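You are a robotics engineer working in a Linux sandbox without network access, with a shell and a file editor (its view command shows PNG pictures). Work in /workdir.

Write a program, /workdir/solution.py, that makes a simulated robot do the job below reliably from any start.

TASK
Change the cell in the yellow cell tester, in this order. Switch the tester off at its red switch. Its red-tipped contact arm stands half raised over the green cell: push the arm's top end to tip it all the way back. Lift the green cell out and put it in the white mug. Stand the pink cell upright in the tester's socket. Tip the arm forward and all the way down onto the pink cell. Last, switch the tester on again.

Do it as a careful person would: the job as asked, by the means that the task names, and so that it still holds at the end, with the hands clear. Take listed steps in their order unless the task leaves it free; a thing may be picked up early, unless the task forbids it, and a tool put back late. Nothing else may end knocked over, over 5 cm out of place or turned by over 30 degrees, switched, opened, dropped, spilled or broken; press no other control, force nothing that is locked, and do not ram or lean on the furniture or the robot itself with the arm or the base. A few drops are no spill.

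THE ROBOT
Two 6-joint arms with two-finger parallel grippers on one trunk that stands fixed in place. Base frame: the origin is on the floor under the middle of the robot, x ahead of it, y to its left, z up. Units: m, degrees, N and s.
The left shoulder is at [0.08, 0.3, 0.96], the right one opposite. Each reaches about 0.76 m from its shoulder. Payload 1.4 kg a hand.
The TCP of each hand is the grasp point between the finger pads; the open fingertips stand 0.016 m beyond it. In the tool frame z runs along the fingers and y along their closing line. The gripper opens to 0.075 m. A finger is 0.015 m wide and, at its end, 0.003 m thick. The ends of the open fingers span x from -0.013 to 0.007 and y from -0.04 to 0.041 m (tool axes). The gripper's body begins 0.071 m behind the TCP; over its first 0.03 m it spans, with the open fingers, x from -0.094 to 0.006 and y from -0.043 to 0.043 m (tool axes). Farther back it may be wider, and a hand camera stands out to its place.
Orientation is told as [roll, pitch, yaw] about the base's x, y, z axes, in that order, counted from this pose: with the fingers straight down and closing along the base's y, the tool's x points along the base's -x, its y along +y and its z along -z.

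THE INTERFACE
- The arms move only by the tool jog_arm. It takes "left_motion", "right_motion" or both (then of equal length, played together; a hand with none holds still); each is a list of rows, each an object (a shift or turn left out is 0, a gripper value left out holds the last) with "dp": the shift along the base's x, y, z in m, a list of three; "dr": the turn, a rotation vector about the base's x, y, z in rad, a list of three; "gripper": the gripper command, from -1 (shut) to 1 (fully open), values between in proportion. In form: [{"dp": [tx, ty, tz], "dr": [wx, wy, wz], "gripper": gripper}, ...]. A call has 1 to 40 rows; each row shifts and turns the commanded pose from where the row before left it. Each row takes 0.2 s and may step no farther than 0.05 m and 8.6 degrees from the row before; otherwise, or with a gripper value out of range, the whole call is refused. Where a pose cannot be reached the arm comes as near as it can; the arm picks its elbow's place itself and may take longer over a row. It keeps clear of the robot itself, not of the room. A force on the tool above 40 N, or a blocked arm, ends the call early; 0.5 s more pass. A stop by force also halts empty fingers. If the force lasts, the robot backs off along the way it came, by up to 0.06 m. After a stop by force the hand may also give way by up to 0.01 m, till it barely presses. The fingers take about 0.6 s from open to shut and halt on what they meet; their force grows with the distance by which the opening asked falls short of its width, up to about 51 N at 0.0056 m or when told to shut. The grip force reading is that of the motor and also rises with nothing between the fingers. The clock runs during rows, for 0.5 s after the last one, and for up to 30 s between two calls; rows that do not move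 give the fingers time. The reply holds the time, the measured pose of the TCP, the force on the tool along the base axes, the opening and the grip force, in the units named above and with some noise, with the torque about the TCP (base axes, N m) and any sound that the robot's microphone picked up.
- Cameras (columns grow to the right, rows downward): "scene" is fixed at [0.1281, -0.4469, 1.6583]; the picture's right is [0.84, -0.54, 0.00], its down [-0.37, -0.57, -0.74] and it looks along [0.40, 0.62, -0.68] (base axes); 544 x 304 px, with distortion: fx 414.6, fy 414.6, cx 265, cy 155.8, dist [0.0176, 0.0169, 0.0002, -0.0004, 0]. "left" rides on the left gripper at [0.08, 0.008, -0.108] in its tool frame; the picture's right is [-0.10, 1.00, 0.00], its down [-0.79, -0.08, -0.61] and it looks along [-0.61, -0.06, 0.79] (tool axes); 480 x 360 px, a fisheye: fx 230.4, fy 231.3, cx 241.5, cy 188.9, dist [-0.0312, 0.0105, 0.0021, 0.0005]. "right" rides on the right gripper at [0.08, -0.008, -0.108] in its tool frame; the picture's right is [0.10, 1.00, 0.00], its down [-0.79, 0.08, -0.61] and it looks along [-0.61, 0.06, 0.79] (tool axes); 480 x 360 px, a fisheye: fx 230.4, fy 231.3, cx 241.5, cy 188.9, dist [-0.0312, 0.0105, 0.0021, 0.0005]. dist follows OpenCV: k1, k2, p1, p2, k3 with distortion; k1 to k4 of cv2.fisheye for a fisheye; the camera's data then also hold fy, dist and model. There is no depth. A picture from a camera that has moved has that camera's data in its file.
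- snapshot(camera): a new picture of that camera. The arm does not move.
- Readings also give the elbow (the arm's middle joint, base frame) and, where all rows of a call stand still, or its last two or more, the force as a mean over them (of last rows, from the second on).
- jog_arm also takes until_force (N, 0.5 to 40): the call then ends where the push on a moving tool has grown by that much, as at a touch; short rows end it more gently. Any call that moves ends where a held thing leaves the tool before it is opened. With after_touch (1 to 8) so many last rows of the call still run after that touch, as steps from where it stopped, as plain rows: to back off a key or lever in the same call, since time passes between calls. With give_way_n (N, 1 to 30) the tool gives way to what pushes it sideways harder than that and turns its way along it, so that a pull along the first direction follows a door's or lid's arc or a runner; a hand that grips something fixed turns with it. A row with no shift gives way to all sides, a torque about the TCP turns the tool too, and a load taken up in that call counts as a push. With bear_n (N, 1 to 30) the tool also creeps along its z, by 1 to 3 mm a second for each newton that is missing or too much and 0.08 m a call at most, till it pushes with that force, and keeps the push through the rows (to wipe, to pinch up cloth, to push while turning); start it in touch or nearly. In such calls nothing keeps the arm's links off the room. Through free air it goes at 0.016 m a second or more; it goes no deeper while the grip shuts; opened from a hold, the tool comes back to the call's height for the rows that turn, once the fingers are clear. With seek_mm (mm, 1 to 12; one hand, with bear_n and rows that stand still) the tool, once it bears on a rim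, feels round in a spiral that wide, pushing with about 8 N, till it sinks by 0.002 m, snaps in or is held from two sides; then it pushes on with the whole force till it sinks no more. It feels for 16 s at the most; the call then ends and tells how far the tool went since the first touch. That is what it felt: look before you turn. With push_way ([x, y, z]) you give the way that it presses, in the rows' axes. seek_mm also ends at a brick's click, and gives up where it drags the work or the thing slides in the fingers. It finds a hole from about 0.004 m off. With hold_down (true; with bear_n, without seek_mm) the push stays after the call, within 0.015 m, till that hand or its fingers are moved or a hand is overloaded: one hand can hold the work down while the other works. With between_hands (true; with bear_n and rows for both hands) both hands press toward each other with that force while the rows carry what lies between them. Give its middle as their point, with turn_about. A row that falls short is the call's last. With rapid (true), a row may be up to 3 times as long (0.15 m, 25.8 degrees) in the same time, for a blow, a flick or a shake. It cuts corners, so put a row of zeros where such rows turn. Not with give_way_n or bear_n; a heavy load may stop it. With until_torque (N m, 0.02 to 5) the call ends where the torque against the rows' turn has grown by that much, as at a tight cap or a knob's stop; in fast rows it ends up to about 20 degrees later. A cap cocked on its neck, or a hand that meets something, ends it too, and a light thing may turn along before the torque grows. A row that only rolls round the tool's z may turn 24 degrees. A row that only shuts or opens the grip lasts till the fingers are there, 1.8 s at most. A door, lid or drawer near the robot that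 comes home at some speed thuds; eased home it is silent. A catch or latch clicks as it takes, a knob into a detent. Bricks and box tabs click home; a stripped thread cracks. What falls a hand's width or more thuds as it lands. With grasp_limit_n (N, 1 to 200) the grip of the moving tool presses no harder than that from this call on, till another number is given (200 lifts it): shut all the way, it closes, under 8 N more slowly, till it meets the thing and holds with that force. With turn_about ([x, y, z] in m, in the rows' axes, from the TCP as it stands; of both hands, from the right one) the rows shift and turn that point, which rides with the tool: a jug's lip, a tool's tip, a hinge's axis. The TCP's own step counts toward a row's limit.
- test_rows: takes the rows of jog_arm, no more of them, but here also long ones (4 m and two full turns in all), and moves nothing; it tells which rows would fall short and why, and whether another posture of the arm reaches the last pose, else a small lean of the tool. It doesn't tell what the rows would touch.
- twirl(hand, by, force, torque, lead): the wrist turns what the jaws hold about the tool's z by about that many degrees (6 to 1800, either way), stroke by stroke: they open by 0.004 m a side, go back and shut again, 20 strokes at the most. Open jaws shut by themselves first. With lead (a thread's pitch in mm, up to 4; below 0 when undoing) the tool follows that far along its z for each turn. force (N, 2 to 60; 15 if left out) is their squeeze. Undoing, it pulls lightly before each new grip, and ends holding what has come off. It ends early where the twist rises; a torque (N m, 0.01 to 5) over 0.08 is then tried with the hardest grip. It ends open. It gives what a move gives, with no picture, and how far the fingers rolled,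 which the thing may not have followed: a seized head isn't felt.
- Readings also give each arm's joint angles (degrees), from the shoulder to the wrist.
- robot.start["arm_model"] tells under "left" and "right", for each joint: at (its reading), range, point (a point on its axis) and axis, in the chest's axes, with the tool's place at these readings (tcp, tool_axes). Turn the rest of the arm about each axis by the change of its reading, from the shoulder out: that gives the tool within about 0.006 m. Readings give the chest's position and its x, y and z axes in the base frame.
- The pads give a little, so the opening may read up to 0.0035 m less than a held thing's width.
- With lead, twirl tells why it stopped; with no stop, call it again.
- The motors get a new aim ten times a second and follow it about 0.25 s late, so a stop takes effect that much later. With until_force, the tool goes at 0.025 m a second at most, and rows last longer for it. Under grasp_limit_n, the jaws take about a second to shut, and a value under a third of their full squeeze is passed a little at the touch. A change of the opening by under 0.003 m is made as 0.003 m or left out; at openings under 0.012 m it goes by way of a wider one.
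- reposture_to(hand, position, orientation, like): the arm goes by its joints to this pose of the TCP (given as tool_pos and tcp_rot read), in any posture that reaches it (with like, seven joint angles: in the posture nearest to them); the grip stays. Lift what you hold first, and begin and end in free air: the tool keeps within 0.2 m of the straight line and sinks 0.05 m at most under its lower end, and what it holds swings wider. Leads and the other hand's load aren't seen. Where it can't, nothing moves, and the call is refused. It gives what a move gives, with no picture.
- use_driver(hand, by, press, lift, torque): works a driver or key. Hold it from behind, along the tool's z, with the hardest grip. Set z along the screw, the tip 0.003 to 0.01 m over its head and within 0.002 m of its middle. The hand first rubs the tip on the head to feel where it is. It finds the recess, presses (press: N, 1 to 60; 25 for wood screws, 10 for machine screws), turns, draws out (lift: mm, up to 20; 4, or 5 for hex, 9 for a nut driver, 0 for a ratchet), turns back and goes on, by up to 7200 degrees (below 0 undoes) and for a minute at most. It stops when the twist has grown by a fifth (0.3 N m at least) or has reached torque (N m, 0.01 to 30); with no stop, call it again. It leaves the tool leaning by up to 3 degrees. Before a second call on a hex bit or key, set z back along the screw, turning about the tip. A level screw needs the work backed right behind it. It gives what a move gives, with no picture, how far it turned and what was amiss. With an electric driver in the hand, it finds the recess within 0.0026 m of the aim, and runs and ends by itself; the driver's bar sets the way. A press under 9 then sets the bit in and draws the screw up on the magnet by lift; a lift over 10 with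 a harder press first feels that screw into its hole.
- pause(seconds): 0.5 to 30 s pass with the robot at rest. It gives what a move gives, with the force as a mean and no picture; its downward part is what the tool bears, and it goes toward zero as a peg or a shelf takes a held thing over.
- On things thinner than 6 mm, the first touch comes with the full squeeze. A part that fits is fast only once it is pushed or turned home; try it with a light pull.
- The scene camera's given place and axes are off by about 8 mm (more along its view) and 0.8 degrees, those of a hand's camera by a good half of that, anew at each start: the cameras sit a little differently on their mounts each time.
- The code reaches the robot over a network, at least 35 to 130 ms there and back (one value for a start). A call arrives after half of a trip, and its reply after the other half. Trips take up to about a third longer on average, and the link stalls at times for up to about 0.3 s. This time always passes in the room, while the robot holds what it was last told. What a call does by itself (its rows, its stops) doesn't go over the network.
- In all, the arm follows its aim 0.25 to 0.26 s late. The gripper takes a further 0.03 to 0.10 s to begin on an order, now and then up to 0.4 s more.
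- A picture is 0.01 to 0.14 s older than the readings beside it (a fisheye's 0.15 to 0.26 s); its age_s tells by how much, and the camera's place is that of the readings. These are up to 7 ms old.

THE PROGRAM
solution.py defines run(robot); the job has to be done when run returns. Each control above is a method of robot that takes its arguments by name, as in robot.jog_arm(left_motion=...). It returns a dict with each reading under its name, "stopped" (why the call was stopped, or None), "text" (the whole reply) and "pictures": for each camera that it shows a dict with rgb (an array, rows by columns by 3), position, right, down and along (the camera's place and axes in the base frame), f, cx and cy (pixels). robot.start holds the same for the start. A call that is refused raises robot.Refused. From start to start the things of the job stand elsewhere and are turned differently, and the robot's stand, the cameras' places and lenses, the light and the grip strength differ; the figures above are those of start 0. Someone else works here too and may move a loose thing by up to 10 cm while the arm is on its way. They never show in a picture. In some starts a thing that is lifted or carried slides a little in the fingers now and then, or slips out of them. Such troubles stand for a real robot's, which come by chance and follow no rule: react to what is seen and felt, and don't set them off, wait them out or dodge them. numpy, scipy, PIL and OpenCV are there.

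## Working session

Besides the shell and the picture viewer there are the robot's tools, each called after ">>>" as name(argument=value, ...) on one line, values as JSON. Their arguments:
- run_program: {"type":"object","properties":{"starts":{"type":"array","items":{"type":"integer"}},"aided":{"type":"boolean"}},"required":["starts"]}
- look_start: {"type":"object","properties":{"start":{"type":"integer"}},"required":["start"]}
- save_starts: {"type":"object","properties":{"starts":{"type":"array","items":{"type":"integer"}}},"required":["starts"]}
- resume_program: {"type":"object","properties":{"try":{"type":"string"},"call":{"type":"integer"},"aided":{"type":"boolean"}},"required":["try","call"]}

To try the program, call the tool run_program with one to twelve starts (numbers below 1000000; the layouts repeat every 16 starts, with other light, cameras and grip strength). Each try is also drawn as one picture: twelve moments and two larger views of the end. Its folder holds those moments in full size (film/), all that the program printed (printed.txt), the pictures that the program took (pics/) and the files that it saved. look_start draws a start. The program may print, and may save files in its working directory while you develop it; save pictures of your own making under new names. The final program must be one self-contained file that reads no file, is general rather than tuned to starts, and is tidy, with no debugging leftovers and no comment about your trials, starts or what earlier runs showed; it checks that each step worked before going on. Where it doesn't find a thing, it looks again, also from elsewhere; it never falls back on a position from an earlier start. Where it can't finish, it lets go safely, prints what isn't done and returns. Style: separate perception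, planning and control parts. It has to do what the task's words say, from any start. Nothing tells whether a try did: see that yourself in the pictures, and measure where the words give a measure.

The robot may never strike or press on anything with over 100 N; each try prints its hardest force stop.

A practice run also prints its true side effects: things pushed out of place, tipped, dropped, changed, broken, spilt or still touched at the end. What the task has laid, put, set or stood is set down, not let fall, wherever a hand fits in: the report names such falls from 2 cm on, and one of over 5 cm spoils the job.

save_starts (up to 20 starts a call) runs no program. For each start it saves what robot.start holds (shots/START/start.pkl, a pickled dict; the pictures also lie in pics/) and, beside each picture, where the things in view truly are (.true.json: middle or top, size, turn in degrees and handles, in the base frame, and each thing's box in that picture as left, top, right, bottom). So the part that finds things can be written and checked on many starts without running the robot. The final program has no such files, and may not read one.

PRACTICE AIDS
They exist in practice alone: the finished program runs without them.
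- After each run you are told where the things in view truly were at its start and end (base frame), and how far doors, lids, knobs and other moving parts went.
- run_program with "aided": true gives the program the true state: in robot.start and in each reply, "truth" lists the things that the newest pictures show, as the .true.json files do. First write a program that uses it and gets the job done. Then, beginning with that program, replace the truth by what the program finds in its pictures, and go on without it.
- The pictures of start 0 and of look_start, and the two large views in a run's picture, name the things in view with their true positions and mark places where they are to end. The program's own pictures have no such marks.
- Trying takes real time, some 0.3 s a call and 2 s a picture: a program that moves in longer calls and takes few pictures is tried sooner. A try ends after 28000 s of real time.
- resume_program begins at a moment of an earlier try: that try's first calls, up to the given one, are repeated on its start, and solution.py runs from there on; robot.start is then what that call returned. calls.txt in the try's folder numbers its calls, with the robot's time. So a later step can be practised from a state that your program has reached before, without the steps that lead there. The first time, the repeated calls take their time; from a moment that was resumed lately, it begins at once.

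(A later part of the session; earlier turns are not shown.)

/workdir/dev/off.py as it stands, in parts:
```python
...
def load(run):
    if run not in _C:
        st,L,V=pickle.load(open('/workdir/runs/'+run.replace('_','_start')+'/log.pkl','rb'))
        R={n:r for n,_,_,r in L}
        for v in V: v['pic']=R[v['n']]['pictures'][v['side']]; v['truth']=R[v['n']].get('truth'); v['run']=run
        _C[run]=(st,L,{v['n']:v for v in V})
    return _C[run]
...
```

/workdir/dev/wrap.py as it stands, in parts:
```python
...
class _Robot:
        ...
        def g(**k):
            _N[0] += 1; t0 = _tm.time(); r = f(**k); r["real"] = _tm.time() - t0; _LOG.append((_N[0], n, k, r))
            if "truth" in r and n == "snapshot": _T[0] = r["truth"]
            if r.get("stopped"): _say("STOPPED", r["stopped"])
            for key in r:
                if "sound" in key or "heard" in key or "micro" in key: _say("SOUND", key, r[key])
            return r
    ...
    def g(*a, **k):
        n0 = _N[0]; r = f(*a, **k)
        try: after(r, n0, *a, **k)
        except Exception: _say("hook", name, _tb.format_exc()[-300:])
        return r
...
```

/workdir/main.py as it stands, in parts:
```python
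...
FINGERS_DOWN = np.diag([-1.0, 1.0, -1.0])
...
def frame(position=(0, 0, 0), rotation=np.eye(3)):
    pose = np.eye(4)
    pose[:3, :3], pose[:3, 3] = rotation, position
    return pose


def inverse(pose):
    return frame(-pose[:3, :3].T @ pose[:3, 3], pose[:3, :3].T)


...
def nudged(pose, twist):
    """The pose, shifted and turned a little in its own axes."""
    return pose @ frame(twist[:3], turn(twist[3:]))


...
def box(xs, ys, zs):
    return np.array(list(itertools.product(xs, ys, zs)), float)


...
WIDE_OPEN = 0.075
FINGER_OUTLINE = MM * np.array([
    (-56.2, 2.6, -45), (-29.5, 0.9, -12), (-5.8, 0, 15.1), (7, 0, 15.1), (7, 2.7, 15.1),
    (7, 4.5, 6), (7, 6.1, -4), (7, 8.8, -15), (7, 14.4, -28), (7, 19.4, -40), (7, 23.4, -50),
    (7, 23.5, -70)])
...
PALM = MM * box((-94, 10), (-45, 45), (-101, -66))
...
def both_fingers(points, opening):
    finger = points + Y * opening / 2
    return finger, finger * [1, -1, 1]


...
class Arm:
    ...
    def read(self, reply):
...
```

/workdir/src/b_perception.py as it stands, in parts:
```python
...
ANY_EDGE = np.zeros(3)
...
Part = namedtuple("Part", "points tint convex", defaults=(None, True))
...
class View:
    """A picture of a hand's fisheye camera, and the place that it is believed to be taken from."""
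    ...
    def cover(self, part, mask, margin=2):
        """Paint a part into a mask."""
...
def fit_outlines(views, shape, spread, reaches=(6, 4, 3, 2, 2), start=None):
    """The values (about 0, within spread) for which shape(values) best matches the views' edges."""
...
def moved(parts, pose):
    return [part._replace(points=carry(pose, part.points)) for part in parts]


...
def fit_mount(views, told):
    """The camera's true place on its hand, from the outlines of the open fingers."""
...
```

```bash
cd /workdir && cat src/e_rig.py src/f_task.py
```

```text
# ---------------------------------------------------------------------- eyes and arms together

RAISING = [((0.39, 0.3, 0.98), 0, 5), ((0.42, 0.3, 1.06), 0, 30)]  # left hand, base frame
LOOKOUTS = [((0.44, 0.25, 1.08), -20, 38), ((0.37, 0.3, 1.07), 10, 26), ((0.38, 0.14, 1.07), -10, 26),
            ((0.52, 0.3, 1.12), -30, 48)]


class Rig:
    """Both arms, and what their cameras have found on the bench."""

    def __init__(self, robot):
        self.robot = robot
        self.arms = [Arm(robot, "left"), Arm(robot, "right")]
        self.bench = Bench(things={"green": SEATED})
        self.lookouts = {}  # for each arm the joints of some high places; the first is its home
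        self.stowed = set()  # the things that lie in the mug

    def other(self, arm):
        return self.arms[arm is self.arms[0]]

    def holder(self, colour):
        return next((arm for arm in self.arms if arm.holds == colour), None)

    def held(self):
        return [Part(carry(arm.tool @ arm.load, CELL)) for arm in self.arms if arm.holds]

    def snapshot(self, arm):
        return View(self.robot.snapshot(camera=arm.side)["pictures"][arm.side])

    def view(self, arm):
        """A new view as from where the arm is believed to be, with the hands masked."""
        view = self.snapshot(arm)
        view.pose = arm.tool @ arm.mount
        return view.behind([part for a in self.arms for part in hand_parts(a.tool, a.opening)])

    def look(self, arm, at_tester=False):
        """Take a view. Where it shows the tester, the arm's calibration is corrected by it."""
        view = self.view(arm)
        fit = track_tester(view.behind(self.held()), arm.tool, self.bench)
        if fit:
            arm.linkage.calibrate(arm.joints, fit.values)
            view.pose = arm.tool @ arm.mount
        elif at_tester:
            raise Setback("the tester is not seen where it was")
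        return view

    def from_lookouts(self, arm, search):
        """Try a search from one lookout after another till it finds something, and go home again."""
        found = search()
        for joints in self.lookouts[arm][1:]:
            if not found:
                arm.follow([joints], FAST)
                found = search()
        if not self.is_home(arm):
            arm.follow(self.lookouts[arm][:1], FAST)
        return found

    def set_up(self):
        """Raise the hands, and find where their cameras truly sit."""
        for arm, mirror in zip(self.arms, (1, -1)):
            views = [View(self.robot.start["pictures"][arm.side])]
            told = inverse(arm.tool) @ views[0].pose

            def mounted():
                views.append(self.snapshot(arm))
                arm.mount, sure = fit_mount(views, told)
                return sure

            path = [arm.joints_for(frame(np.multiply(place, (1, mirror, 1)), aim(mirror * heading, pitch)))
                    for place, heading, pitch in RAISING + LOOKOUTS]
            self.lookouts[arm] = path[len(RAISING):]
            arm.follow(path[:len(RAISING) + 1], FAST)
            if not self.from_lookouts(arm, mounted):
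                raise Setback(f"the {arm.side} camera does not see its fingers")

    def find_tester(self, arm):
        """Look round for the tester; gives the joints, the true tool pose and the view that shows it."""
        def search():
            view = self.view(arm)
            fit = search_tester(view.behind(self.held()), arm.tool, self.bench)
            return fit and (arm.joints, fit.values, view)

        found = self.from_lookouts(arm, search)
        if not found:
            raise Setback(f"the {arm.side} camera does not find the tester")
        return found

    def survey(self):
        """From the hands' homes, find the tester and then the things that stand round it."""
        joints, tools, views = zip(*[self.find_tester(arm) for arm in self.arms])
        readings = [arm.linkage.reading(j) for arm, j in zip(self.arms, joints)]
        read, true = ((a - b)[:3, 3] * [1, 1, 0] for a, b in (readings, tools))
        for arm, j, tool, view in zip(self.arms, joints, tools, views):
            arm.linkage.base = frame(rotation=turn_onto(read, true))
            arm.linkage.calibrate(j, tool)
            view.pose = tool @ arm.mount
        self.measure("contact", views)
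        missing = {name for name in SOLIDS if name not in self.stowed and not self.holder(name)}

        def all_found(views):
            for name in sorted(missing):
                foot = find_thing([view.behind(self.held()) for view in views], name)
                if foot is not None:
                    self.bench.things[name] = foot
                    missing.remove(name)
            return missing <= {"blue"}

        for arm in self.arms[::-1] if "mug" in missing else self.arms:
            if not all_found(views):
                self.from_lookouts(arm, lambda: all_found([self.look(arm)]))

    def place_of(self, name):
        if name not in self.bench.things:
            raise Setback(f"the {called(name)} is not found")
        return self.bench.things[name]

    def arm_for(self, name):
        return min(self.arms, key=lambda arm: abs(arm.linkage.heading_to(self.place_of(name)[:3, 3])))

    def refind(self, name, view):
        """See from close by that a thing is still at its place, and note that more exactly."""
        foot = self.bench.things.pop(name)
        if not is_seated(foot):
            fit = find_upright(view.behind(self.held()), name, foot)
            foot = fit and fit.values
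        elif socket_holds(view, name) is False:
            foot = None
        if foot is None:
            raise Setback(f"the {called(name)} is not where it was")
        self.bench.things[name] = foot

    def measure(self, name, views):
        """The angle of the tester's lever or contact arm, or None if the views do not show it."""
        part, low, high = HINGES[name]
        angle = find_angle(views, part, np.arange(low - 2, high + 3, 2.0))
        if angle is not None:
            setattr(self.bench, name, float(np.clip(angle, low, high)))
        return angle

    def obstacles(self, arm=None, but=()):
        """What is in a hand's way; with no arm given, the other hand is left out."""
        hands = [] if arm is None else [carry(self.other(arm).tool, self.other(arm).cloud())]
        return Obstacles(self.bench, hands, but)

    def travel(self, arm, goal, speed=FAST):
        arm.follow(plan_route(arm.linkage, arm.joints, arm.joints_for(goal), arm.cloud(),
                              self.obstacles(arm)), speed)

    def park(self, arm):
        if not self.is_home(arm):
            self.travel(arm, arm.linkage.tool(self.lookouts[arm][0]))

    def is_home(self, arm):
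        return np.abs(arm.joints - self.lookouts[arm][0]).max() < 0.06

    def regroup(self):
        """Take both hands out of the work and look at the bench afresh."""
        for arm in self.arms:
            if not self.is_home(arm):
                if arm.holds is None and 0.004 < arm.opening < 0.03:
                    arm.grip(arm.opening + 0.006)
                arm.rise()
                self.park(arm)
        self.survey()

    def align(self, arm, goal_in, tolerance, point=np.zeros(3)):
        """Look and correct in turns, till a view shows the hand at the goal that it gives."""
        for _ in range(4):
            goal = goal_in(self.look(arm))
            gap = pose_gap(goal @ frame(point), arm.tool @ frame(point))
            if np.abs(gap / tolerance).max() < 1:
                break
            arm.settle(goal, 0.7 * tolerance, point)
        return goal

    def look_from(self, arm, options):
        """Go to the best of some (cost, tool pose) pairs, and look."""
        obstacles, cloud = self.obstacles(arm), arm.cloud()
        self.travel(arm, best_of(options, lambda tool: rate(arm.linkage, [tool], cloud, obstacles, 0.03)))
        return self.look(arm)

    def watch(self, arm, target, reach=0.26):
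        """Look at a part of the tester from the arm's own side."""
        return self.look_from(arm, [
            (cost + extra * 4, lookout(target, rotation, arm.mount, reach + extra)) for extra in (0, 0.04, 0.08)
            for cost, rotation in stances(1.5 * arm.linkage.heading_to(target), 45)])

    def look_down(self, arm, target, reach):
        """Look at a target as steeply as can be, which is with the camera turned to the side."""
        return self.look_from(arm, [
            (cost, lookout(target, rotation, arm.mount, reach, 0.75 * -np.sign(rotation[2, 1])))
            for roll in (90, -90) for cost, rotation in stances(arm.linkage.heading_to(target), 38, 20, roll=roll)])

    def choose(self, target, pitch, opening, poses_for, but=(), straight=0.0, swing=30, arms=None, roll=0):
        """The arm and the tool axes that suit a move best; the other arm is sent home.

        straight tells how far the heading should be the tester's own rather than the arm's."""
        obstacles = self.obstacles(but=but)
        clouds = {arm: arm.cloud(opening) for arm in self.arms}
        options = [(cost, (arm, rotation)) for arm in arms or self.arms for cost, rotation in
                   stances(arm.linkage.heading_to(target) * (1 - straight), pitch, swing,
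                           abs(arm.linkage.heading_to(target)) / 150, roll)]
        arm, rotation = best_of(options, lambda option: rate(
            option[0].linkage, poses_for(*option), clouds[option[0]], obstacles))
        self.park(self.other(arm))
        return arm, rotation

# ------------------------------------------------------------------------------------ the job

STANDOFF, RETREAT = 0.07, 0.045
GRASP_OPENING, GRASP_DEPTH = 0.046, {"green": 0.009, "pink": 0.013}
TRIES = 5


def push(rig, name, end, radius, pitch, force, roll=0):
    """Push the lever or the contact arm to an angle with the shut fingertips; gives the arm."""
    part = HINGES[name][0]

    def plan(rotation):
        return stroke(part, getattr(rig.bench, name), end, radius, rotation, straight=name == "lever")

    def poses_for(_, rotation):
        poses = plan(rotation)[0]
        return [withdrawn(poses[0], STANDOFF), poses[0], poses[-1]]

    arm, rotation = rig.choose(part.pivot, pitch, 0, poses_for, [name], straight=0.5, swing=10, roll=roll)
    arm.grip(0)
    rig.travel(arm, poses_for(arm, rotation)[0])
    view = rig.look(arm, at_tester=True)
    if name == "contact":
        rig.measure(name, [view])
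    (ready, *poses), way = plan(rotation)
    arm.slide([ready])
    rig.align(arm, lambda _: ready, within(2.5, 2.5, 4))
    arm.slide(poses, CREEP, free=False)
    arm.press(shifted(poses[-1], way * MM), way, force)
    setattr(rig.bench, name, end)
    off = shifted(arm.tool, -0.006 * way)
    arm.slide([off, withdrawn(off, RETREAT)])
    return arm


def views_of(rig, arm, target):
    """Ever more views of a part of the tester, starting with the hands where they are."""
    other = rig.other(arm)
    views = [rig.look(arm), rig.look(other)]
    yield views
    rig.park(arm)
    views = [rig.watch(other, target)]
    yield views
    rig.park(other)
    yield views + [rig.watch(arm, target)]


def check_contact(rig, arm, low, high):
    for views in views_of(rig, arm, CONTACT.pivot):
        angle = rig.measure("contact", views)
        if angle is not None and low <= angle <= high:
            return
    raise Setback("the contact arm has not gone far enough")


def set_switch(rig, on):
    rig.bench.lever = LEVER_OFF if on else LEVER_ON
    if on:
        arm = push(rig, "lever", LEVER_ON, 0.018, 55, 8, roll=-90)
    else:
        arm = push(rig, "lever", LEVER_OFF, 0.018, 45, 8)
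    for views in views_of(rig, arm, LEVER.pivot):
        rig.measure("lever", views)
        if {display_is_lit(view) for view in views} - {None} == {on}:
            return
    raise Setback("the display does not show the switch's new state")


def tip_contact_back(rig):
    check_contact(rig, push(rig, "contact", CONTACT_BACK, 0.056, 75, 3), CONTACT_BACK - 3, 180)


def grasp_pose(rig, colour, rotation):
    return frame(carry(rig.place_of(colour), (CELL_LENGTH - GRASP_DEPTH[colour]) * Z), rotation)


def check_hold(arm):
    if not 1.4 * CELL_RADIUS < arm.opening < 2.3 * CELL_RADIUS:
        arm.holds = arm.load = None
        raise Setback("the cell is not in the hand")


def take_cell(rig, arm, colour, rotation, lift):
    """Grasp a standing cell by its top and lift it."""
    def grasp_in(view):
        rig.refind(colour, view)
        return grasp_pose(rig, colour, rotation)

    arm.grip(GRASP_OPENING)
    rig.travel(arm, withdrawn(grasp_pose(rig, colour, rotation), STANDOFF))
    arm.slide([grasp_in(rig.look(arm, at_tester=is_seated(rig.place_of(colour))))])
    rig.align(arm, grasp_in, within(1.5, 2, 2))
    arm.grip(0)
    check_hold(arm)
    arm.holds, arm.load = colour, inverse(arm.tool) @ rig.bench.things.pop(colour)
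    lifted = shifted(arm.tool, lift * Z)
    arm.slide([lifted], CREEP)
    arm.settle(lifted, within(8, 5, 5))
    check_hold(arm)


def measure_load(arm, views):
    """See how the cell sits in the hand."""
    check_hold(arm)
    load = fit_held(views, arm.holds, arm.tool, arm.load)
    if load is None:
        raise Setback(f"the {arm.holds} cell is not seen in the hand")
    arm.load = load


def release(arm, opening):
    arm.grip(opening)
    arm.holds = arm.load = None


def lift_green(rig):
    def poses_for(_, rotation):
        grasp = grasp_pose(rig, "green", rotation)
        return [withdrawn(grasp, STANDOFF), grasp, shifted(grasp, 0.045 * Z)]

    arm = rig.arm_for("mug")
    _, rotation = rig.choose(rig.place_of("green")[:3, 3], 50, GRASP_OPENING, poses_for, ["green"],
                             arms=[arm])
    take_cell(rig, arm, "green", rotation, 0.045)
    return arm


def put_in_mug(rig, arm):
    measure_load(arm, [rig.look(arm)])
    opening = 2 * CELL_RADIUS + 0.0035
    cloud, mug = arm.cloud(opening), rig.place_of("mug")

    def lowest(rotation):
        return lowest_in_mug(rig.place_of("mug"), rotation, arm.cloud(opening))

    def above(rotation, gap):
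        rotation = rotation @ turn(-Y * np.radians(10))
        cell = carry(arm.load, CELL) @ rotation.T
        return frame((rig.place_of("mug")[:3, 3] - cell.mean(0)) * [1, 1, 0]
                     + Z * (MUG_HEIGHT + gap - cell[:, 2].min()), rotation)

    def above_in(view):
        measure_load(arm, [view])
        rig.refind("mug", view)
        return above(rotation, 0.012)

    obstacles = rig.obstacles(arm, but=["mug"])
    options = [(cost + 80 * carry(lowest_in_mug(mug, r, cloud) @ arm.load, CELL)[:, 2].min(), r)
               for cost, r in stances(arm.linkage.heading_to(mug[:3, 3]), 40, 20)]
    rotation = best_of(options, lambda r: rate(arm.linkage, [lowest(r), above(r, 0.025)], cloud,
                                               obstacles, 0.006))
    rig.travel(arm, shifted(above(rotation, 0.025), -0.03 * X))
    arm.slide([above_in(rig.look(arm))])
    rig.align(arm, above_in, within(3, 6, 3))
    goal = lowest(rotation)
    arm.slide([shifted(goal, 0.015 * Z)])
    arm.settle(shifted(goal, 0.015 * Z), within(1.2, 5, 2))
    arm.slide([goal], CREEP, free=False)
    arm.press(goal, -Z, 2)
    check_hold(arm)
    release(arm, opening)
    arm.slide([shifted(arm.tool, 0.02 * Z), shifted(frame(goal[:3, 3], rotation @ turn(-Y * 0.17)), 0.06 * Z)])


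def move_green(rig):
    if rig.holder("green") or "green" in rig.bench.things:
        put_in_mug(rig, rig.holder("green") or lift_green(rig))
    arm, mug = rig.arm_for("mug"), rig.place_of("mug")
    rig.park(rig.other(arm))
    if not mug_holds(rig.look_down(arm, carry(mug, 0.03 * Z), 0.21), mug, "green"):
        raise Setback("the green cell is not seen in the mug")
    rig.stowed.add("green")


def over_socket(load, rotation, height):
    """The tool pose, about as rotation, that holds a cell upright with its foot at a height."""
    rotation = turn_onto(rotation @ load[:3, 2], Z) @ rotation
    return frame(height * Z - rotation @ load[:3, 3], rotation)


def lift_pink(rig):
    def poses_for(arm, rotation):
        grasp = grasp_pose(rig, "pink", rotation)
        seated = frame(Z * (SOCKET_FLOOR + CELL_LENGTH - GRASP_DEPTH["pink"]),
                       headed(rotation, arm.linkage.heading_to(np.zeros(3))))
        return [withdrawn(grasp, STANDOFF), grasp, seated, shifted(seated, 0.05 * Z)]

    spot = rig.place_of("pink")[:3, 3]
    arm, rotation = rig.choose(spot, 55, GRASP_OPENING, poses_for, ["pink", "collar"], swing=60)
    take_cell(rig, arm, "pink", rotation, 0.03)
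    return arm


def foot_height(arm):
    return (arm.tool @ arm.load)[2, 3]


def enter_socket(rig, arm, rotation):
    """Centre the held cell over the socket under both cameras, and lower it; tells if it went in."""
    def hover_in(view):
        measure_load(arm, [view, rig.look(rig.other(arm))])
        return over_socket(arm.load, rotation, SOCKET_TOP + 0.005)

    arm.slide([shifted(hover_in(rig.look(arm, at_tester=True)), 0.004 * Z)], CREEP)
    rig.align(arm, hover_in, within(0.8, 2.5, 2), arm.load[:3, 3])
    arm.slide([over_socket(arm.load, rotation, SOCKET_FLOOR)], CREEP, free=False)
    if foot_height(arm) < SOCKET_TOP - 0.007:
        return True
    arm.slide([over_socket(arm.load, rotation, SOCKET_TOP + 0.015)], CREEP, free=False)
    return False


def seat_pink(rig, arm):
    measure_load(arm, [rig.look(arm)])
    rotation = headed(arm.tool[:3, :3], arm.linkage.heading_to(np.zeros(3)))
    rig.travel(arm, over_socket(arm.load, rotation, SOCKET_TOP + 0.025))
    rig.watch(rig.other(arm), SOCKET_TOP * Z, 0.28)
    if not any(enter_socket(rig, arm, rotation) for _ in range(3)):
        raise Setback("the pink cell does not go into the socket")
    arm.press(over_socket(arm.load, rotation, SOCKET_FLOOR - 0.001), -Z, 3)
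    rig.look(arm)
    check_hold(arm)
    if foot_height(arm) > SOCKET_FLOOR + 0.008:
        raise Setback("the pink cell does not reach the socket's floor")
    release(arm, GRASP_OPENING)
    rig.bench.things["pink"] = SEATED
    arm.slide([withdrawn(arm.tool, RETREAT)])
    rig.refind("pink", rig.look(arm))


def move_pink(rig):
    if rig.holder("pink") or not is_seated(rig.place_of("pink")):
        seat_pink(rig, rig.holder("pink") or lift_pink(rig))


def draw_contact_forward(rig):
    """Pinch the contact arm lightly near its end and lead it forward along its arc."""
    def arc(rotation):
        return [frame(CONTACT.point(angle, 0.056) - 0.005 * rotation[:, 2], rotation)
                for angle in np.linspace(rig.bench.contact, 42, 8)]

    def poses_for(_, rotation):
        poses = arc(rotation)
        return [withdrawn(poses[0], STANDOFF), poses[0], poses[-1]]

    arm, rotation = rig.choose(CONTACT.pivot, 70, 0.036, poses_for, ["contact"], straight=1, swing=0)
    poses = arc(rotation)
    arm.grip(0.036)
    rig.travel(arm, withdrawn(poses[0], STANDOFF))
    rig.look(arm, at_tester=True)
    arm.slide(poses[:1])
    rig.align(arm, lambda _: poses[0], within(2, 3, 3))
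    arm.grip(0, force=5)
    arm.slide(poses[1:], CREEP, free=False)
    arm.slide([arm.tool], free=False)
    arm.grip(0.036)
    reach = carry(arm.tool, 0.005 * Z) - CONTACT.pivot
    rig.bench.contact = np.degrees(np.arctan2(reach[2], -reach[0]))
    arm.slide([withdrawn(arm.tool, RETREAT)])
    check_contact(rig, arm, -90, 65)


def lower_contact(rig):
    if rig.bench.contact > 65:
        draw_contact_forward(rig)
    check_contact(rig, push(rig, "contact", CONTACT_DOWN, 0.05, 65, 4), -90, CONTACT_DOWN + 2.5)


STEPS = [("switch the tester off", lambda rig: set_switch(rig, False)),
         ("tip the contact arm back", tip_contact_back),
         ("put the green cell in the mug", move_green),
         ("stand the pink cell in the socket", move_pink),
         ("lower the contact arm onto the pink cell", lower_contact),
         ("switch the tester on", lambda rig: set_switch(rig, True))]


def attempt(rig, step):
    """Do a step; after a setback, take the hands away, look afresh and try again."""
    for tried in range(TRIES):
        try:
            if tried:
                rig.regroup()
            return step(rig)
        except Setback:
            if tried == TRIES - 1:
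                raise


def run(robot):
    rig, to_do = Rig(robot), list(STEPS)
    try:
        rig.set_up()
        rig.survey()
        while to_do:
            attempt(rig, to_do[0][1])
            to_do.pop(0)
        for arm in rig.arms:
            rig.park(arm)
    except (Setback, robot.Refused) as reason:
        print(f"Stopped, as {reason}. Not done: " + "; ".join(name for name, _ in to_do))
```

```bash
cd /workdir && cat dev/wrap.py dev/off.py dev/t19.py dev/build.py dev/ed.py dev/summ.py dev/tr.sh dev/pv.py; ls; ls dev; ls runs 2>/dev/null | tail -50; nproc
```

```text
# ===== development recorder =====
import pickle as _pk, time as _tm, traceback as _tb
np.set_printoptions(precision=1, suppress=True, linewidth=200)
_LOG = []; _F = None; _N = [0]; _T = [None]; _RIG = [None]
def _say(*a):
    print(f"[{_N[0]}]", *a, file=_F, flush=True)
def _truth():
    t = _T[0]
    if not t: return ""
    o = []
    for th in t:
        n = th["name"]
        if n.startswith("cell tester") and "now" in th: o.append(f"{n.split()[-1]}={th['now']}")
        elif n in ("lithium cell", "blank mug"): o.append(n.split()[-1][0] + ",".join(f"{1e3*c:.0f}" for c in th["centre"]) + (f"/{th['tilt']}" if th.get("tilt") else ""))
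    return " ".join(o)
class _Robot:
    def __init__(s, r): s._r = r; s.start = r.start; s.Refused = r.Refused; _T[0] = r.start.get("truth")
    def __getattr__(s, n):
        f = getattr(s._r, n)
        def g(**k):
            _N[0] += 1; t0 = _tm.time(); r = f(**k); r["real"] = _tm.time() - t0; _LOG.append((_N[0], n, k, r))
            if "truth" in r and n == "snapshot": _T[0] = r["truth"]
            if r.get("stopped"): _say("STOPPED", r["stopped"])
            for key in r:
                if "sound" in key or "heard" in key or "micro" in key: _say("SOUND", key, r[key])
            return r
        return g
def _ps(T):
    z = T[:3, 2]
    return f"{T[:3,3]*1e3} h{np.degrees(np.arctan2(z[1], z[0])):.0f} p{np.degrees(np.arccos(-z[2])):.0f}"
def _hook(owner, name, after):
    f = owner[name] if isinstance(owner, dict) else getattr(owner, name)
    def g(*a, **k):
        n0 = _N[0]; r = f(*a, **k)
        try: after(r, n0, *a, **k)
        except Exception: _say("hook", name, _tb.format_exc()[-300:])
        return r
    if isinstance(owner, dict): owner[name] = g
    else: setattr(owner, name, g)
def _gap(goal, arm, point=np.zeros(3)):
    g = pose_gap(goal @ frame(point), arm.tool @ frame(point)); return f"gap {g[:3]*1e3} {np.degrees(np.linalg.norm(g[3:])):.1f} F{arm.force}"
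_G = globals(); _FIT = [None]; _VIEWS = []
_hook(_G, "track_tester", lambda r, n0, v, tool, *a, **k: _FIT.__setitem__(0, (r or Fit(tool, 0, 0), tool)))
def _looked(r, n0, rig, arm, **k):
    f, tool = _FIT[0]; g = pose_gap(f.values, tool); _RIG[0] = rig
    _say("look", arm.side[0], f.agreeing, f"{f.share:.2f}", g[:3] * 1e3, f"{np.degrees(np.linalg.norm(g[3:])):.1f}", "|", _truth())
    _keep(r, n0, rig, arm)
def _keep(r, n0, rig, arm):
    if _VIEWS and _VIEWS[-1]["n"] == _N[0]: _VIEWS.pop()
    _VIEWS.append(dict(n=_N[0], side=arm.side, tool=arm.tool, mount=arm.mount, opening=arm.opening, load=arm.load, holds=arm.holds, bench=copy.deepcopy(vars(rig.bench)), hidden=r.hidden.copy(), base=arm.linkage.base.copy(), reading=arm.linkage.reading(arm.joints)))
_hook(Rig, "look", _looked); _hook(Rig, "view", _keep)
def _surveyed(r, n0, rig):
    _say("survey", {k: str(v[:3, 3] * 1e3) for k, v in rig.bench.things.items()}, "|", _truth())
_hook(Rig, "survey", _surveyed)
_hook(_G, "fit_mount", lambda r, n0, v, told: _say("mount", r[1], (inverse(told) @ r[0])[:3, 3] * 1e3))
_hook(_G, "search_tester", lambda r, n0, v, tool, *a: _say("search", r and (r.agreeing, round(r.share, 2), str((tool[:3, 3] - r.values[:3, 3]) * 1e3))))
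_hook(Rig, "travel", lambda r, n0, rig, arm, goal, *a, **k: _say("travel", arm.side[0], _ps(goal), _gap(goal, arm)))
_hook(Arm, "slide", lambda r, n0, arm, poses, *a, **k: _say("slide", arm.side[0], _ps(poses[-1]), _gap(poses[-1], arm)))
_hook(Arm, "settle", lambda r, n0, arm, goal, tol, point=np.zeros(3): _say("settle", _N[0] - n0, _gap(goal, arm, point)))
_hook(Arm, "press", lambda r, n0, arm, goal, way, *a, **k: _say("press", _N[0] - n0, _gap(goal, arm), f"along {pose_gap(goal, arm.tool)[:3] @ way * 1e3:.1f}"))
_hook(Arm, "grip", lambda r, n0, arm, o, *a, **k: _say("grip", arm.side[0], o, arm.opening))
_hook(Rig, "measure", lambda r, n0, rig, name, *a: _say("measure", name, r and round(r, 1)))
_hook(_G, "find_upright", lambda r, n0, v, c, *a, **k: _say("find", c, r and f"{r.values[:3,3]*1e3} {r.agreeing} {r.share:.2f}"))
_hook(_G, "fit_held", lambda r, n0, v, c, tool, load, *a, **k: _say("cell", c, None if r is None else f"{(tool@r)[:3,3]*1e3} tilt {np.degrees((tool@r)[:2,2])} moved {(tool@r-tool@load)[:3,3]*1e3}"))
def _inmug(r, n0, v, mug, c):
    inside = v.cover(Part(carry(mug, drum(MUG_RADIUS - MUG_WALL, [MUG_HEIGHT]))), np.zeros_like(v.hidden), 0) > v.hidden
    _say("inmug", r, inside.sum(), round(v.likeness(c)[inside].mean(), 3))
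_hook(_G, "mug_holds", _inmug)
_hook(_G, "enter_socket", lambda r, n0, *a: r or _say("SETBACK on the rim"))
_hook(_G, "display_is_lit", lambda r, n0, v: _say("lit", r))
_hook(Setback, "__init__", lambda r, n0, s, *a: _say("SETBACK", *a))
def _named(name, step):
    def g(rig): _say("=====", name); return step(rig)
    return name, g
STEPS[:] = [_named(*s) for s in STEPS]
_run = run
def run(robot):
    global _F
    _F = open("trace.txt", "w"); t = _tm.time()
    try: _run(_Robot(robot))
    except Exception: _say(_tb.format_exc()); print(_tb.format_exc()[-500:])
    _say("end", _tm.strftime("%H:%M:%S"), round(_tm.time() - t), "s real", round(_tm.process_time()), "cpu")
    _pk.dump((robot.start, _LOG, _VIEWS), open("log.pkl", "wb"))
import pickle,sys,glob,time
sys.path.insert(0,'/workdir/dev'); from mont import mont
exec(open('/workdir/main.py').read())
np.set_printoptions(precision=1,suppress=True,linewidth=170)
_C={}
def load(run):
    if run not in _C:
        st,L,V=pickle.load(open('/workdir/runs/'+run.replace('_','_start')+'/log.pkl','rb'))
        R={n:r for n,_,_,r in L}
        for v in V: v['pic']=R[v['n']]['pictures'][v['side']]; v['truth']=R[v['n']].get('truth'); v['run']=run
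        _C[run]=(st,L,{v['n']:v for v in V})
    return _C[run]
def mk(run,n,tool=None):
    r=load(run)[2][n]; v=View(r['pic']); v.hidden=r['hidden'].copy(); tool=r['tool'] if tool is None else tool
    v.pose=tool@r['mount']; B=r['bench']; b=Bench(B['lever'],B['contact'],B.get('things',B.get('cells'))); return v,b,r
def draw(v,r,parts,reach=2,S=2,label=''):
    im=cv2.resize(r['pic']['rgb'][:,:,::-1],None,fx=S,fy=S,interpolation=cv2.INTER_CUBIC)
    e=Edges(v,parts,reach); px=e._pixels(parts); m=e.misfit(parts)
    for p,w,d in zip(px,e.weight,m):
        cv2.circle(im,tuple(np.round((p+.5)*S-.5).astype(int)),2,(255,128,0) if w==0 else (0,255,0) if abs(d)<1 else (0,0,255),-1)
    im=im[::-1,::-1].copy(); cv2.putText(im,f"{r['run']} {r['n']} {label}",(5,25),0,.8,(0,255,255),2); return im
def show(ims,cols,scale): mont(ims,cols,'/workdir/my/m.png',scale)
exec(open('/workdir/dev/off.py').read())
ims=[]
for run in sys.argv[1:]:
    st,L,V=load(run); side='right'
    pics=[st['pictures'][side]]+[r['pictures'][side] for n,name,k,r in L if name=='snapshot' and k['camera']==side]
    K=Linkage(st,side); T=frame(st[side+'_tool_pos'],Rotation.from_euler('xyz',st[side+'_tcp_rot'],degrees=True).as_matrix()@FINGERS_DOWN)
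    views=[View(p) for p in pics[:2]]; told=inverse(T)@views[0].pose
    m,ok=fit_mount(views,told)
    for v,p in zip(views,pics):
        v.pose=m; ims.append(draw(v,dict(pic=p,run=run,n=0),[Part(f,ANY_EDGE,False) for f in both_fingers(FINGER_OUTLINE,WIDE_OPEN)])[:520,160:800])
show(ims,2,.8)
import sys,glob
src=''.join(open(f).read() for f in sorted(glob.glob('/workdir/src/*.py')))
open('/workdir/main.py','w').write(src)
if len(sys.argv)>1 and sys.argv[1]=='final': open('/workdir/solution.py','w').write(src)
else: open('/workdir/solution.py','w').write(src+open('/workdir/dev/wrap.py').read())
def sub(name,*pairs):
    p=__import__('glob').glob(f'/workdir/src/{name}*.py')[0]; s=open(p).read()
    for a,b in zip(pairs[::2],pairs[1::2]):
        assert s.count(a)==1,(s.count(a),a)
        s=s.replace(a,b)
    open(p,'w').write(s)
def cut(name,start,end,new):
    p=__import__('glob').glob(f'/workdir/src/{name}*.py')[0]; s=open(p).read()
    assert s.count(start)==1,(s.count(start),start)
    i=s.index(start); j=len(s) if end is None else s.index(end,i+1)
    open(p,'w').write(s[:i]+new+s[j:])
import sys,glob,re
for d in sorted(sum([glob.glob(f'/workdir/runs/{a}*') for a in sys.argv[1:]],[])):
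    try: L=open(d+'/trace.txt').read().splitlines()
    except Exception: print(d,'no trace'); continue
    looks=[l for l in L if ' look ' in l]; sh=[float(l.split()[4]) for l in looks]
    print('##',d.split('/')[-1],L[-1],'looks',len(looks),'minshare',min(sh,default=0),'|',looks[-1].split('|')[1] if looks else '')
    for l in L:
        if re.search('SETBACK|STOPPED|Error|thud|hook|Not done',l): print('   ',l[:200])
#!/bin/bash
# run from to [width] [exclude]
awk -v a=$2 -v b=$3 '{n=substr($1,2)+0} n>=a&&n<=b' /workdir/runs/${1/_/_start}/trace.txt | grep -v "${5:-zzzz}" | sed 's/switch=/s/; s/arm=/a/; s/  */ /g; s/\[ /[/g; s/ \]/]/g' | cut -c1-${4:-140}; echo
import sys,glob,cv2,os
sys.path.insert(0,'/workdir/dev'); from mont import mont
if os.path.exists('/workdir/my/m.png'): os.remove('/workdir/my/m.png')
ims=[]
for a in sys.argv[3:]:
    if ':' in a or '_' in a:
        run='/workdir/runs/'+a.replace('_','_start')
        calls=[int(l.split()[0]) for l in open(run+'/calls.txt') if 'snapshot' in l]
        files=dict(zip(calls,[f for f in sorted(glob.glob(run+'/pics/*.png')) if '/000_' not in f])); tag=a; continue
    f=files[int(a)]; im=cv2.imread(f)
    if 'scene' not in f: im=im[::-1,::-1].copy()
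    cv2.putText(im,tag+' '+a+f[f.rfind('_'):-4],(5,15),0,.5,(0,255,255),1); ims.append(im)
mont(ims,int(sys.argv[1]),'/workdir/my/m.png',float(sys.argv[2]))
dev
main.py
my
pics
runs
shots
solution.py
src
start0
__pycache__
ba0.py
base.py
build.py
cam.py
dry.py
ed.py
eng.py
fmodel.py
kin.py
mont.py
off.py
pv.py
solution_009_final.py
src_009
summ.py
t1.py
t10.py
t11.py
t12.py
t13.py
t14.py
t15.py
t16.py
t17.py
t18.py
t19.py
t2.py
t3.py
t4.py
t5.py
t6.py
t7.py
t8.py
t9.py
tmodel.py
tr.sh
trouble.py
wrap.py
002_start0
003_start0
003_start1
005_start2
005_start3
006_start0
007_start1
007_start10
007_start2
007_start7
008_start10
008_start3
009_start11
009_start12
009_start13
009_start14
009_start15
009_start16
009_start17
009_start4
009_start5
009_start6
009_start8
009_start9
010_start1000
010_start10009
010_start11010
010_start12011
010_start2001
010_start3002
010_start4003
010_start5004
010_start6005
010_start7006
010_start8007
010_start9008
2
```

```bash
cd /workdir && cat > dev/t20.py <<'EOF'
exec(open('/workdir/dev/off.py').read())
import os
def data(run,side):
    st,L,V=pickle.load(open('/workdir/runs/'+run+'/log.pkl','rb'))
    pics=[st['pictures'][side]]+[r['pictures'][side] for n,name,k,r in L if name=='snapshot' and k['camera']==side][:1]
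    T=frame(st[side+'_tool_pos'],Rotation.from_euler('xyz',st[side+'_tcp_rot'],degrees=True).as_matrix()@FINGERS_DOWN)
    return pics,T
if __name__=='__main__':
    D={}
    for run in sorted(os.listdir('runs')):
        if run[:3]<'007': continue
        for side in ('left','right'):
            D[run,side]=data(run,side)
    pickle.dump(D,open('my/mounts.pkl','wb')); print(len(D))
EOF
python3 dev/t20.py
cat > dev/t21.py <<'EOF'
exec(open('/workdir/dev/off.py').read())
D=pickle.load(open('my/mounts.pkl','rb'))
def wide(views,told):
    fingers = [Part(f, ANY_EDGE, False) for f in both_fingers(FINGER_OUTLINE, WIDE_OPEN)]
    for view in views:
        view.pose = told
        view.cover(Part(PALM), view.hidden, margin=24)
    def shape(twist): return moved(fingers, told @ inverse(nudged(told, twist)))
    starts = box((-0.01,-0.005, 0, 0.005,.01), (-.01,-0.005, 0, 0.005,.01), [-.01,0,.01])
    fits = [fit_outlines(views, shape, [0.005] * 3 + [0.008] * 3, start=np.r_[s, 0, 0, 0]) for s in starts]
    return sorted(fits,key=lambda f:-f.agreeing)
for (run,side),(pics,T) in D.items():
    if sys.argv[1:] and not any(a in run for a in sys.argv[1:]): continue
    views=[View(p) for p in pics]; told=inverse(T)@views[0].pose
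    m,ok=fit_mount(views,told); tw=inverse(told)@m
    t=time.time(); F=wide([View(p) for p in pics],told); f=F[0]
    print(run,side,ok,tw[:3,3]*1e3,'| wide',f.values[:3]*1e3,np.degrees(f.values[3:]),f.agreeing,round(f.share,2),'n same',sum(np.linalg.norm(g.values[:2]-f.values[:2])<.0015 for g in F),round(time.time()-t,1),flush=True)
EOF
python3 dev/t21.py 3002 4003 1000 2001
```

```text
60
010_start1000 left True [-1.  -4.1 -1.3] | wide [-1.2 -4.1 -1.3] [0.  0.2 0.1] 228 0.97 n same 8 1.7
010_start1000 right True [-3.2  0.3 -2.2] | wide [-3.3  0.5 -2.2] [0.1 0.1 0.4] 228 0.9 n same 9 1.7
010_start10009 left True [-1.8  1.8  5.8] | wide [-1.7  1.9  5.9] [0.1 0.1 0.4] 256 0.88 n same 7 1.6
010_start10009 right True [-3.  -0.9 -6.6] | wide [-3.2 -0.8 -6.7] [0.  0.2 0.4] 211 0.93 n same 9 1.6
010_start2001 left True [0.2 5.6 2.3] | wide [0.2 5.2 3. ] [0.1 0.1 0.1] 256 0.86 n same 7 1.6
010_start2001 right True [-3.2  1.9  3.6] | wide [-3.2  1.8  3.7] [-0.2 -0.  -0. ] 258 0.89 n same 8 1.6
010_start3002 left True [ 5.1 -1.9  5.6] | wide [ 4.9 -1.9  5.7] [ 0.1  0.2 -0.1] 232 0.89 n same 7 1.6
010_start3002 right False [5.  4.1 1.7] | wide [11.1  0.7 -2.7] [ 0.   0.4 -0.1] 232 0.89 n same 5 1.7
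010_start4003 left True [ 2.5 -2.6  0.4] | wide [ 2.3 -2.7  0.4] [-0.   0.2  0. ] 227 0.92 n same 9 1.7
010_start4003 right False [-5.5 -3.9 -2.1] | wide [ -2.7  -1.8 -17.5] [0.2 0.1 0.2] 217 0.95 n same 5 1.7
```

```bash
cd /workdir && cat > dev/t21.py <<'EOF'
exec(open('/workdir/dev/off.py').read())
D=pickle.load(open('my/mounts.pkl','rb'))
def wide(views,told):
    fingers = [Part(f, ANY_EDGE, False) for f in both_fingers(FINGER_OUTLINE, WIDE_OPEN)]
    for view in views:
        view.pose = told
        view.cover(Part(PALM), view.hidden, margin=24)
    def shape(twist): return moved(fingers, told @ inverse(nudged(told, twist)))
    starts = box((-0.01,-0.005, 0, 0.005,.01), (-.01,-0.005, 0, 0.005,.01), [-.012,0,.012])
    fits = [fit_outlines(views, shape, [0.004,.004,.008] + [0.004] * 3, (8,6,4,3,2,2),start=np.r_[s, 0, 0, 0]) for s in starts]
    return sorted(fits,key=lambda f:-f.agreeing)
A=[]
for (run,side),(pics,T) in D.items():
    if sys.argv[1:] and not any(a in run for a in sys.argv[1:]): continue
    views=[View(p) for p in pics]; told=inverse(T)@views[0].pose
    m,ok=fit_mount(views,told); tw=inverse(told)@m
    t=time.time(); F=wide([View(p) for p in pics],told); f=F[0]
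    same=[np.linalg.norm((g.values[:3]-f.values[:3])*[1,1,.5])<.002 for g in F]
    g=F[same.index(False)]
    A.append(f.values)
    print(run[9:],side[0],int(ok),(tw[:3,3]-f.values[:3])*1e3,'|',f.values[:3]*1e3,np.degrees(f.values[3:]),f.agreeing,round(f.share,2),'n',sum(same),'2nd',round(g.share,2),(g.values[:3]-f.values[:3])*1e3,flush=True)
print(np.mean(A,0)*1e3,np.std(A,0)*1e3)
EOF
python3 dev/t21.py | sed 's/  */ /g; s/\[ /[/g'
```

```text
1 l 1 [0. 0. -0.] | [-0.3 -1.6 1.2] [0. 0.1 0.2] 238 0.94 n 13 2nd 0.63 [-0.2 -1.4 4.5]
1 r 1 [0. -0. 0.1] | [-2.1 0.5 -0.8] [0. 0.1 0. ] 249 0.92 n 13 2nd 0.45 [4.6 -1.3 16.8]
10 l 1 [-0. -0. -0.] | [1.2 2.1 1.3] [-0. -0. -0.] 249 0.89 n 8 2nd 0.52 [-3.7 -1.9 15.4]
10 r 1 [-0.1 0. -0. ] | [4.1 -0.3 0.8] [-0.1 0.1 0.1] 246 0.95 n 13 2nd 0.49 [-2.7 -1.4 10.5]
2 l 1 [0. -0. 0.] | [-1. -0.1 -2. ] [0.1 0. -0.1] 241 0.98 n 12 2nd 0.53 [4.1 -2.7 16.8]
2 r 1 [0. 0. -0.] | [0.6 -1.1 8.3] [0.1 0.3 0.6] 265 0.9 n 9 2nd 0.49 [1.4 0.6 3.4]
7 l 1 [-0. -0.1 0.1] | [2.6 0.8 -5.7] [-0.1 0.2 0. ] 226 0.91 n 10 2nd 0.56 [-2.2 -1.1 9.1]
7 r 1 [0. 0. -0.] | [-0.7 -0.2 0.2] [0.2 0.1 0.2] 248 0.92 n 13 2nd 0.5 [1.9 -0.7 7.4]
10 l 1 [-0. -0. -0.] | [1.2 2.1 1.3] [-0. -0. -0.] 252 0.9 n 8 2nd 0.52 [-3.5 -2.2 15.2]
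10 r 1 [-0.1 0. -0. ] | [4.1 -0.3 0.8] [-0.1 0.2 0.1] 246 0.95 n 10 2nd 0.49 [-2.6 -1.4 10.4]
3 l 1 [-0. -0. 0.] | [-0.3 3.2 -0. ] [-0.2 0. 0.1] 258 0.92 n 10 2nd 0.55 [-2.6 -1.4 11. ]
3 r 1 [0.1 0. -0.1] | [-1.6 4.1 0.3] [0.2 -0.1 -0.2] 252 0.88 n 15 2nd 0.47 [2.7 -1.8 10.8]
11 l 1 [0. 0. -0.1] | [-3.6 -1.2 6.2] [0. -0. -0.] 258 0.98 n 11 2nd 0.47 [4.2 1.2 5.2]
11 r 1 [-0. 0. -0.] | [2.7 0.4 0.8] [-0.1 0.2 0.2] 249 0.96 n 12 2nd 0.48 [-2.8 -1.5 11.5]
12 l 1 [-0. 0. -0.] | [0.5 0.6 0.7] [0.1 0. -0.1] 249 0.9 n 14 2nd 0.51 [-3. -1.1 12. ]
12 r 1 [-0. 0. 0.] | [1.5 -3.9 -1.5] [-0.1 0.1 0.1] 231 0.97 n 12 2nd 0.53 [-3.9 -1.6 16.4]
13 l 1 [-0.1 0. -0.1] | [4.4 1.7 -0.6] [-0. 0. -0.1] 240 0.88 n 13 2nd 0.5 [-3.6 -1.5 13.5]
13 r 1 [-0. -0. 0.] | [3.2 1.2 0.2] [0.1 -0.1 -0.1] 248 0.95 n 11 2nd 0.57 [-3.6 -2.1 13.2]
14 l 1 [0.1 -0. 0.1] | [-2.8 -1.5 -4.4] [-0. 0.1 0.2] 235 0.97 n 10 2nd 0.52 [4.5 -2. 17.5]
14 r 1 [-0.1 -0. 0. ] | [5.8 4.6 -2.9] [-0.4 0.2 0.1] 250 0.92 n 10 2nd 0.49 [-3.9 -2.9 16.9]
15 l 1 [0. 0. -0.] | [-1.8 -1.8 -0.4] [0.2 0.1 0.1] 232 0.95 n 11 2nd 0.59 [-0.7 1.6 -3.5]
15 r 1 [-0. -0. 0.] | [-0.1 0.2 -1.7] [-0.1 0.3 0.3] 245 0.95 n 16 2nd 0.61 [-0.2 -1.3 4.7]
16 l 1 [0.1 0. -0. ] | [-4.2 -0.4 2.2] [-0.2 -0.1 0.1] 254 0.97 n 10 2nd 0.54 [-1.9 -0.5 7.7]
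16 r 1 [-0.1 -0.1 0.1] | [4. -1. -5.4] [-0. 0.1 -0.1] 232 0.95 n 15 2nd 0.42 [-4.7 -2.4 19.2]
17 l 1 [-0. 0.1 -0.2] | [0.8 -3.7 11.4] [0.1 0.2 0.6] 274 0.93 n 10 2nd 0.68 [-0.3 1.2 -3.8]
17 r 1 [-0. 0. -0.] | [1. -4.3 1.3] [0.1 0.1 0.2] 235 0.98 n 12 2nd 0.48 [-2.7 -1.5 11.1]
4 l 1 [0.1 0. -0. ] | [-5.2 -1.2 0.9] [-0. 0.1 0.2] 244 0.97 n 14 2nd 0.52 [3.2 -0.1 8.3]
4 r 1 [-0. 0.1 -0.1] | [1. -3.8 3. ] [0.2 0.2 0.3] 239 0.98 n 11 2nd 0.59 [1.1 2.8 -6. ]
5 l 1 [-0.1 0. -0.1] | [5.3 -1.6 5.6] [-0.2 -0. -0.2] 243 0.89 n 11 2nd 0.55 [-3.2 -0.2 9.7]
5 r 1 [0. 0. -0.] | [-1.7 -5. -0.2] [-0. -0. -0.1] 210 0.97 n 13 2nd 0.5 [-3. -1. 12.1]
6 l 1 [-0. -0. 0.1] | [0.7 0.4 -4.7] [-0. 0.2 0.4] 233 0.97 n 10 2nd 0.59 [-3.7 -2.2 16.6]
6 r 1 [-0.1 -0. 0.1] | [3. -0.3 -3.2] [0.1 0. -0. ] 240 0.96 n 17 2nd 0.45 [-4.7 -2.6 18.8]
8 l 1 [-0. 0. -0.] | [-0.2 0.2 5.7] [-0.2 -0.1 -0.2] 260 0.9 n 8 2nd 0.58 [-2.2 -0.1 7.8]
8 r 1 [-0. -0. 0.] | [1.5 4.4 -3.9] [-0. -0. -0.1] 247 0.93 n 14 2nd 0.47 [-3.9 -2.7 16.2]
9 l 1 [0. -0. 0.1] | [-1.1 -0. -3.5] [0.1 0.1 0. ] 240 0.96 n 9 2nd 0.56 [-3.2 -1.9 15.6]
9 r 1 [0. -0. -0.] | [-2.1 2.5 5.2] [-0.1 0. -0.1] 266 0.9 n 9 2nd 0.46 [1.2 -0.2 3.9]
1000 l 1 [0. 0. 0.] | [-1. -4.1 -1.3] [0. 0.1 0.1] 230 0.97 n 12 2nd 0.5 [4.2 -1.6 15.7]
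1000 r 1 [0. -0. 0.] | [-3.3 0.3 -2.2] [0. 0.1 0.4] 227 0.9 n 13 2nd 0.49 [-2.3 -1.9 11.8]
10009 l 1 [0. 0. -0.] | [-1.8 1.8 5.9] [0.1 0.1 0.4] 257 0.88 n 13 2nd 0.62 [-0.5 -2. 5.4]
10009 r 1 [0. -0.1 0.2] | [-3. -0.9 -6.7] [-0. 0.1 0.4] 214 0.94 n 10 2nd 0.48 [-4.9 -3.4 24.6]
11010 l 1 [-0.1 0.1 -0.2] | [4.8 0. 8.6] [0. 0.2 0.2] 269 0.9 n 6 2nd 0.59 [-2.3 -0.7 7.8]
11010 r 1 [0.1 0.1 -0.1] | [-4.2 -1.8 7.2] [0.1 -0.2 -0.3] 262 0.92 n 10 2nd 0.56 [-1.9 0.4 3.5]
12011 l 1 [-0. -0. 0.1] | [3. 1.8 -4.5] [0. 0.1 -0. ] 228 0.89 n 12 2nd 0.49 [-3.9 -2.1 16.7]
12011 r 1 [-0. -0. 0.] | [2. -0.4 -0.8] [-0.2 0.2 0.1] 249 0.97 n 15 2nd 0.46 [-2.5 -1.6 11.4]
2001 l 1 [-0. -0. -0.] | [0.2 5.7 2.3] [0.2 0.2 0.2] 255 0.87 n 10 2nd 0.5 [-2.4 -2. 11. ]
2001 r 1 [0.1 0. -0. ] | [-3.3 1.9 3.7] [-0.1 0. -0. ] 259 0.89 n 12 2nd 0.55 [0.8 2.4 -4.3]
3002 l 1 [-0.1 0. -0.1] | [5.2 -1.9 5.8] [0. 0.1 -0. ] 234 0.89 n 14 2nd 0.51 [1.4 -0.4 5.1]
3002 r 0 [-6.8 3.3 4.4] | [11.8 0.7 -2.7] [-0. 0.2 -0. ] 230 0.88 n 6 2nd 0.49 [-5. -2.4 16.9]
4003 l 1 [-0. 0. -0.] | [2.5 -2.7 0.5] [-0. 0.1 0. ] 226 0.91 n 13 2nd 0.59 [-1.2 -0.7 5.7]
4003 r 0 [-3. -2. 15.5] | [-2.5 -1.9 -17.6] [0.1 0.1 0.2] 217 0.95 n 8 2nd 0.53 [-4.7 -3.5 25.2]
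5004 l 1 [-0. -0. 0.1] | [0.7 -1.1 -4.9] [-0. 0. -0.1] 226 0.98 n 12 2nd 0.57 [-2.4 -0.7 10.2]
5004 r 1 [0. -0. 0.1] | [-2.3 0.4 -5.6] [0.1 0. 0.2] 224 0.94 n 15 2nd 0.5 [-4.2 -3.6 21.4]
6005 l 1 [0. 0. -0.] | [-2.4 -1.1 -0.1] [0.1 -0. -0.1] 246 0.98 n 12 2nd 0.51 [3.6 -1.6 12.7]
6005 r 1 [-0.1 -0. 0.1] | [3. -2.1 -6.4] [-0.1 0.3 0.5] 234 0.97 n 12 2nd 0.46 [-3.6 -2.5 16.7]
7006 l 1 [0. -0. 0.1] | [-0.7 -2. -6.3] [-0. 0. 0.1] 219 0.98 n 10 2nd 0.59 [-3.9 -1.9 18.3]
7006 r 1 [0. 0. -0.] | [-0.1 2.2 6.6] [0. 0.1 0.1] 264 0.89 n 14 2nd 0.53 [1.8 -0.6 6.6]
8007 l 1 [0. 0.1 -0.2] | [-5.3 1. 9.2] [-0.1 -0.2 -0.3] 257 0.91 n 15 2nd 0.48 [-3.9 1.5 -11.6]
8007 r 1 [0. 0. -0.] | [-2.6 -3.5 0.4] [-0.1 -0. -0.2] 221 0.91 n 12 2nd 0.48 [4.5 -1.2 16.8]
9008 l 1 [0. -0. 0.1] | [-1.6 -0.5 -6.7] [-0.1 -0. -0.1] 228 0.93 n 10 2nd 0.49 [4.6 -2.3 18.8]
9008 r 1 [-0.1 -0. 0.1] | [7.4 -3.5 -4.5] [-0. 0. -0.1] 233 0.98 n 12 2nd 0.52 [-5.8 -1.7 19.6]
[0.4 -0.3 -0.1 -0.1 1.3 1.2] [3.2 2.3 4.9 1.9 1.8 3.5]
```

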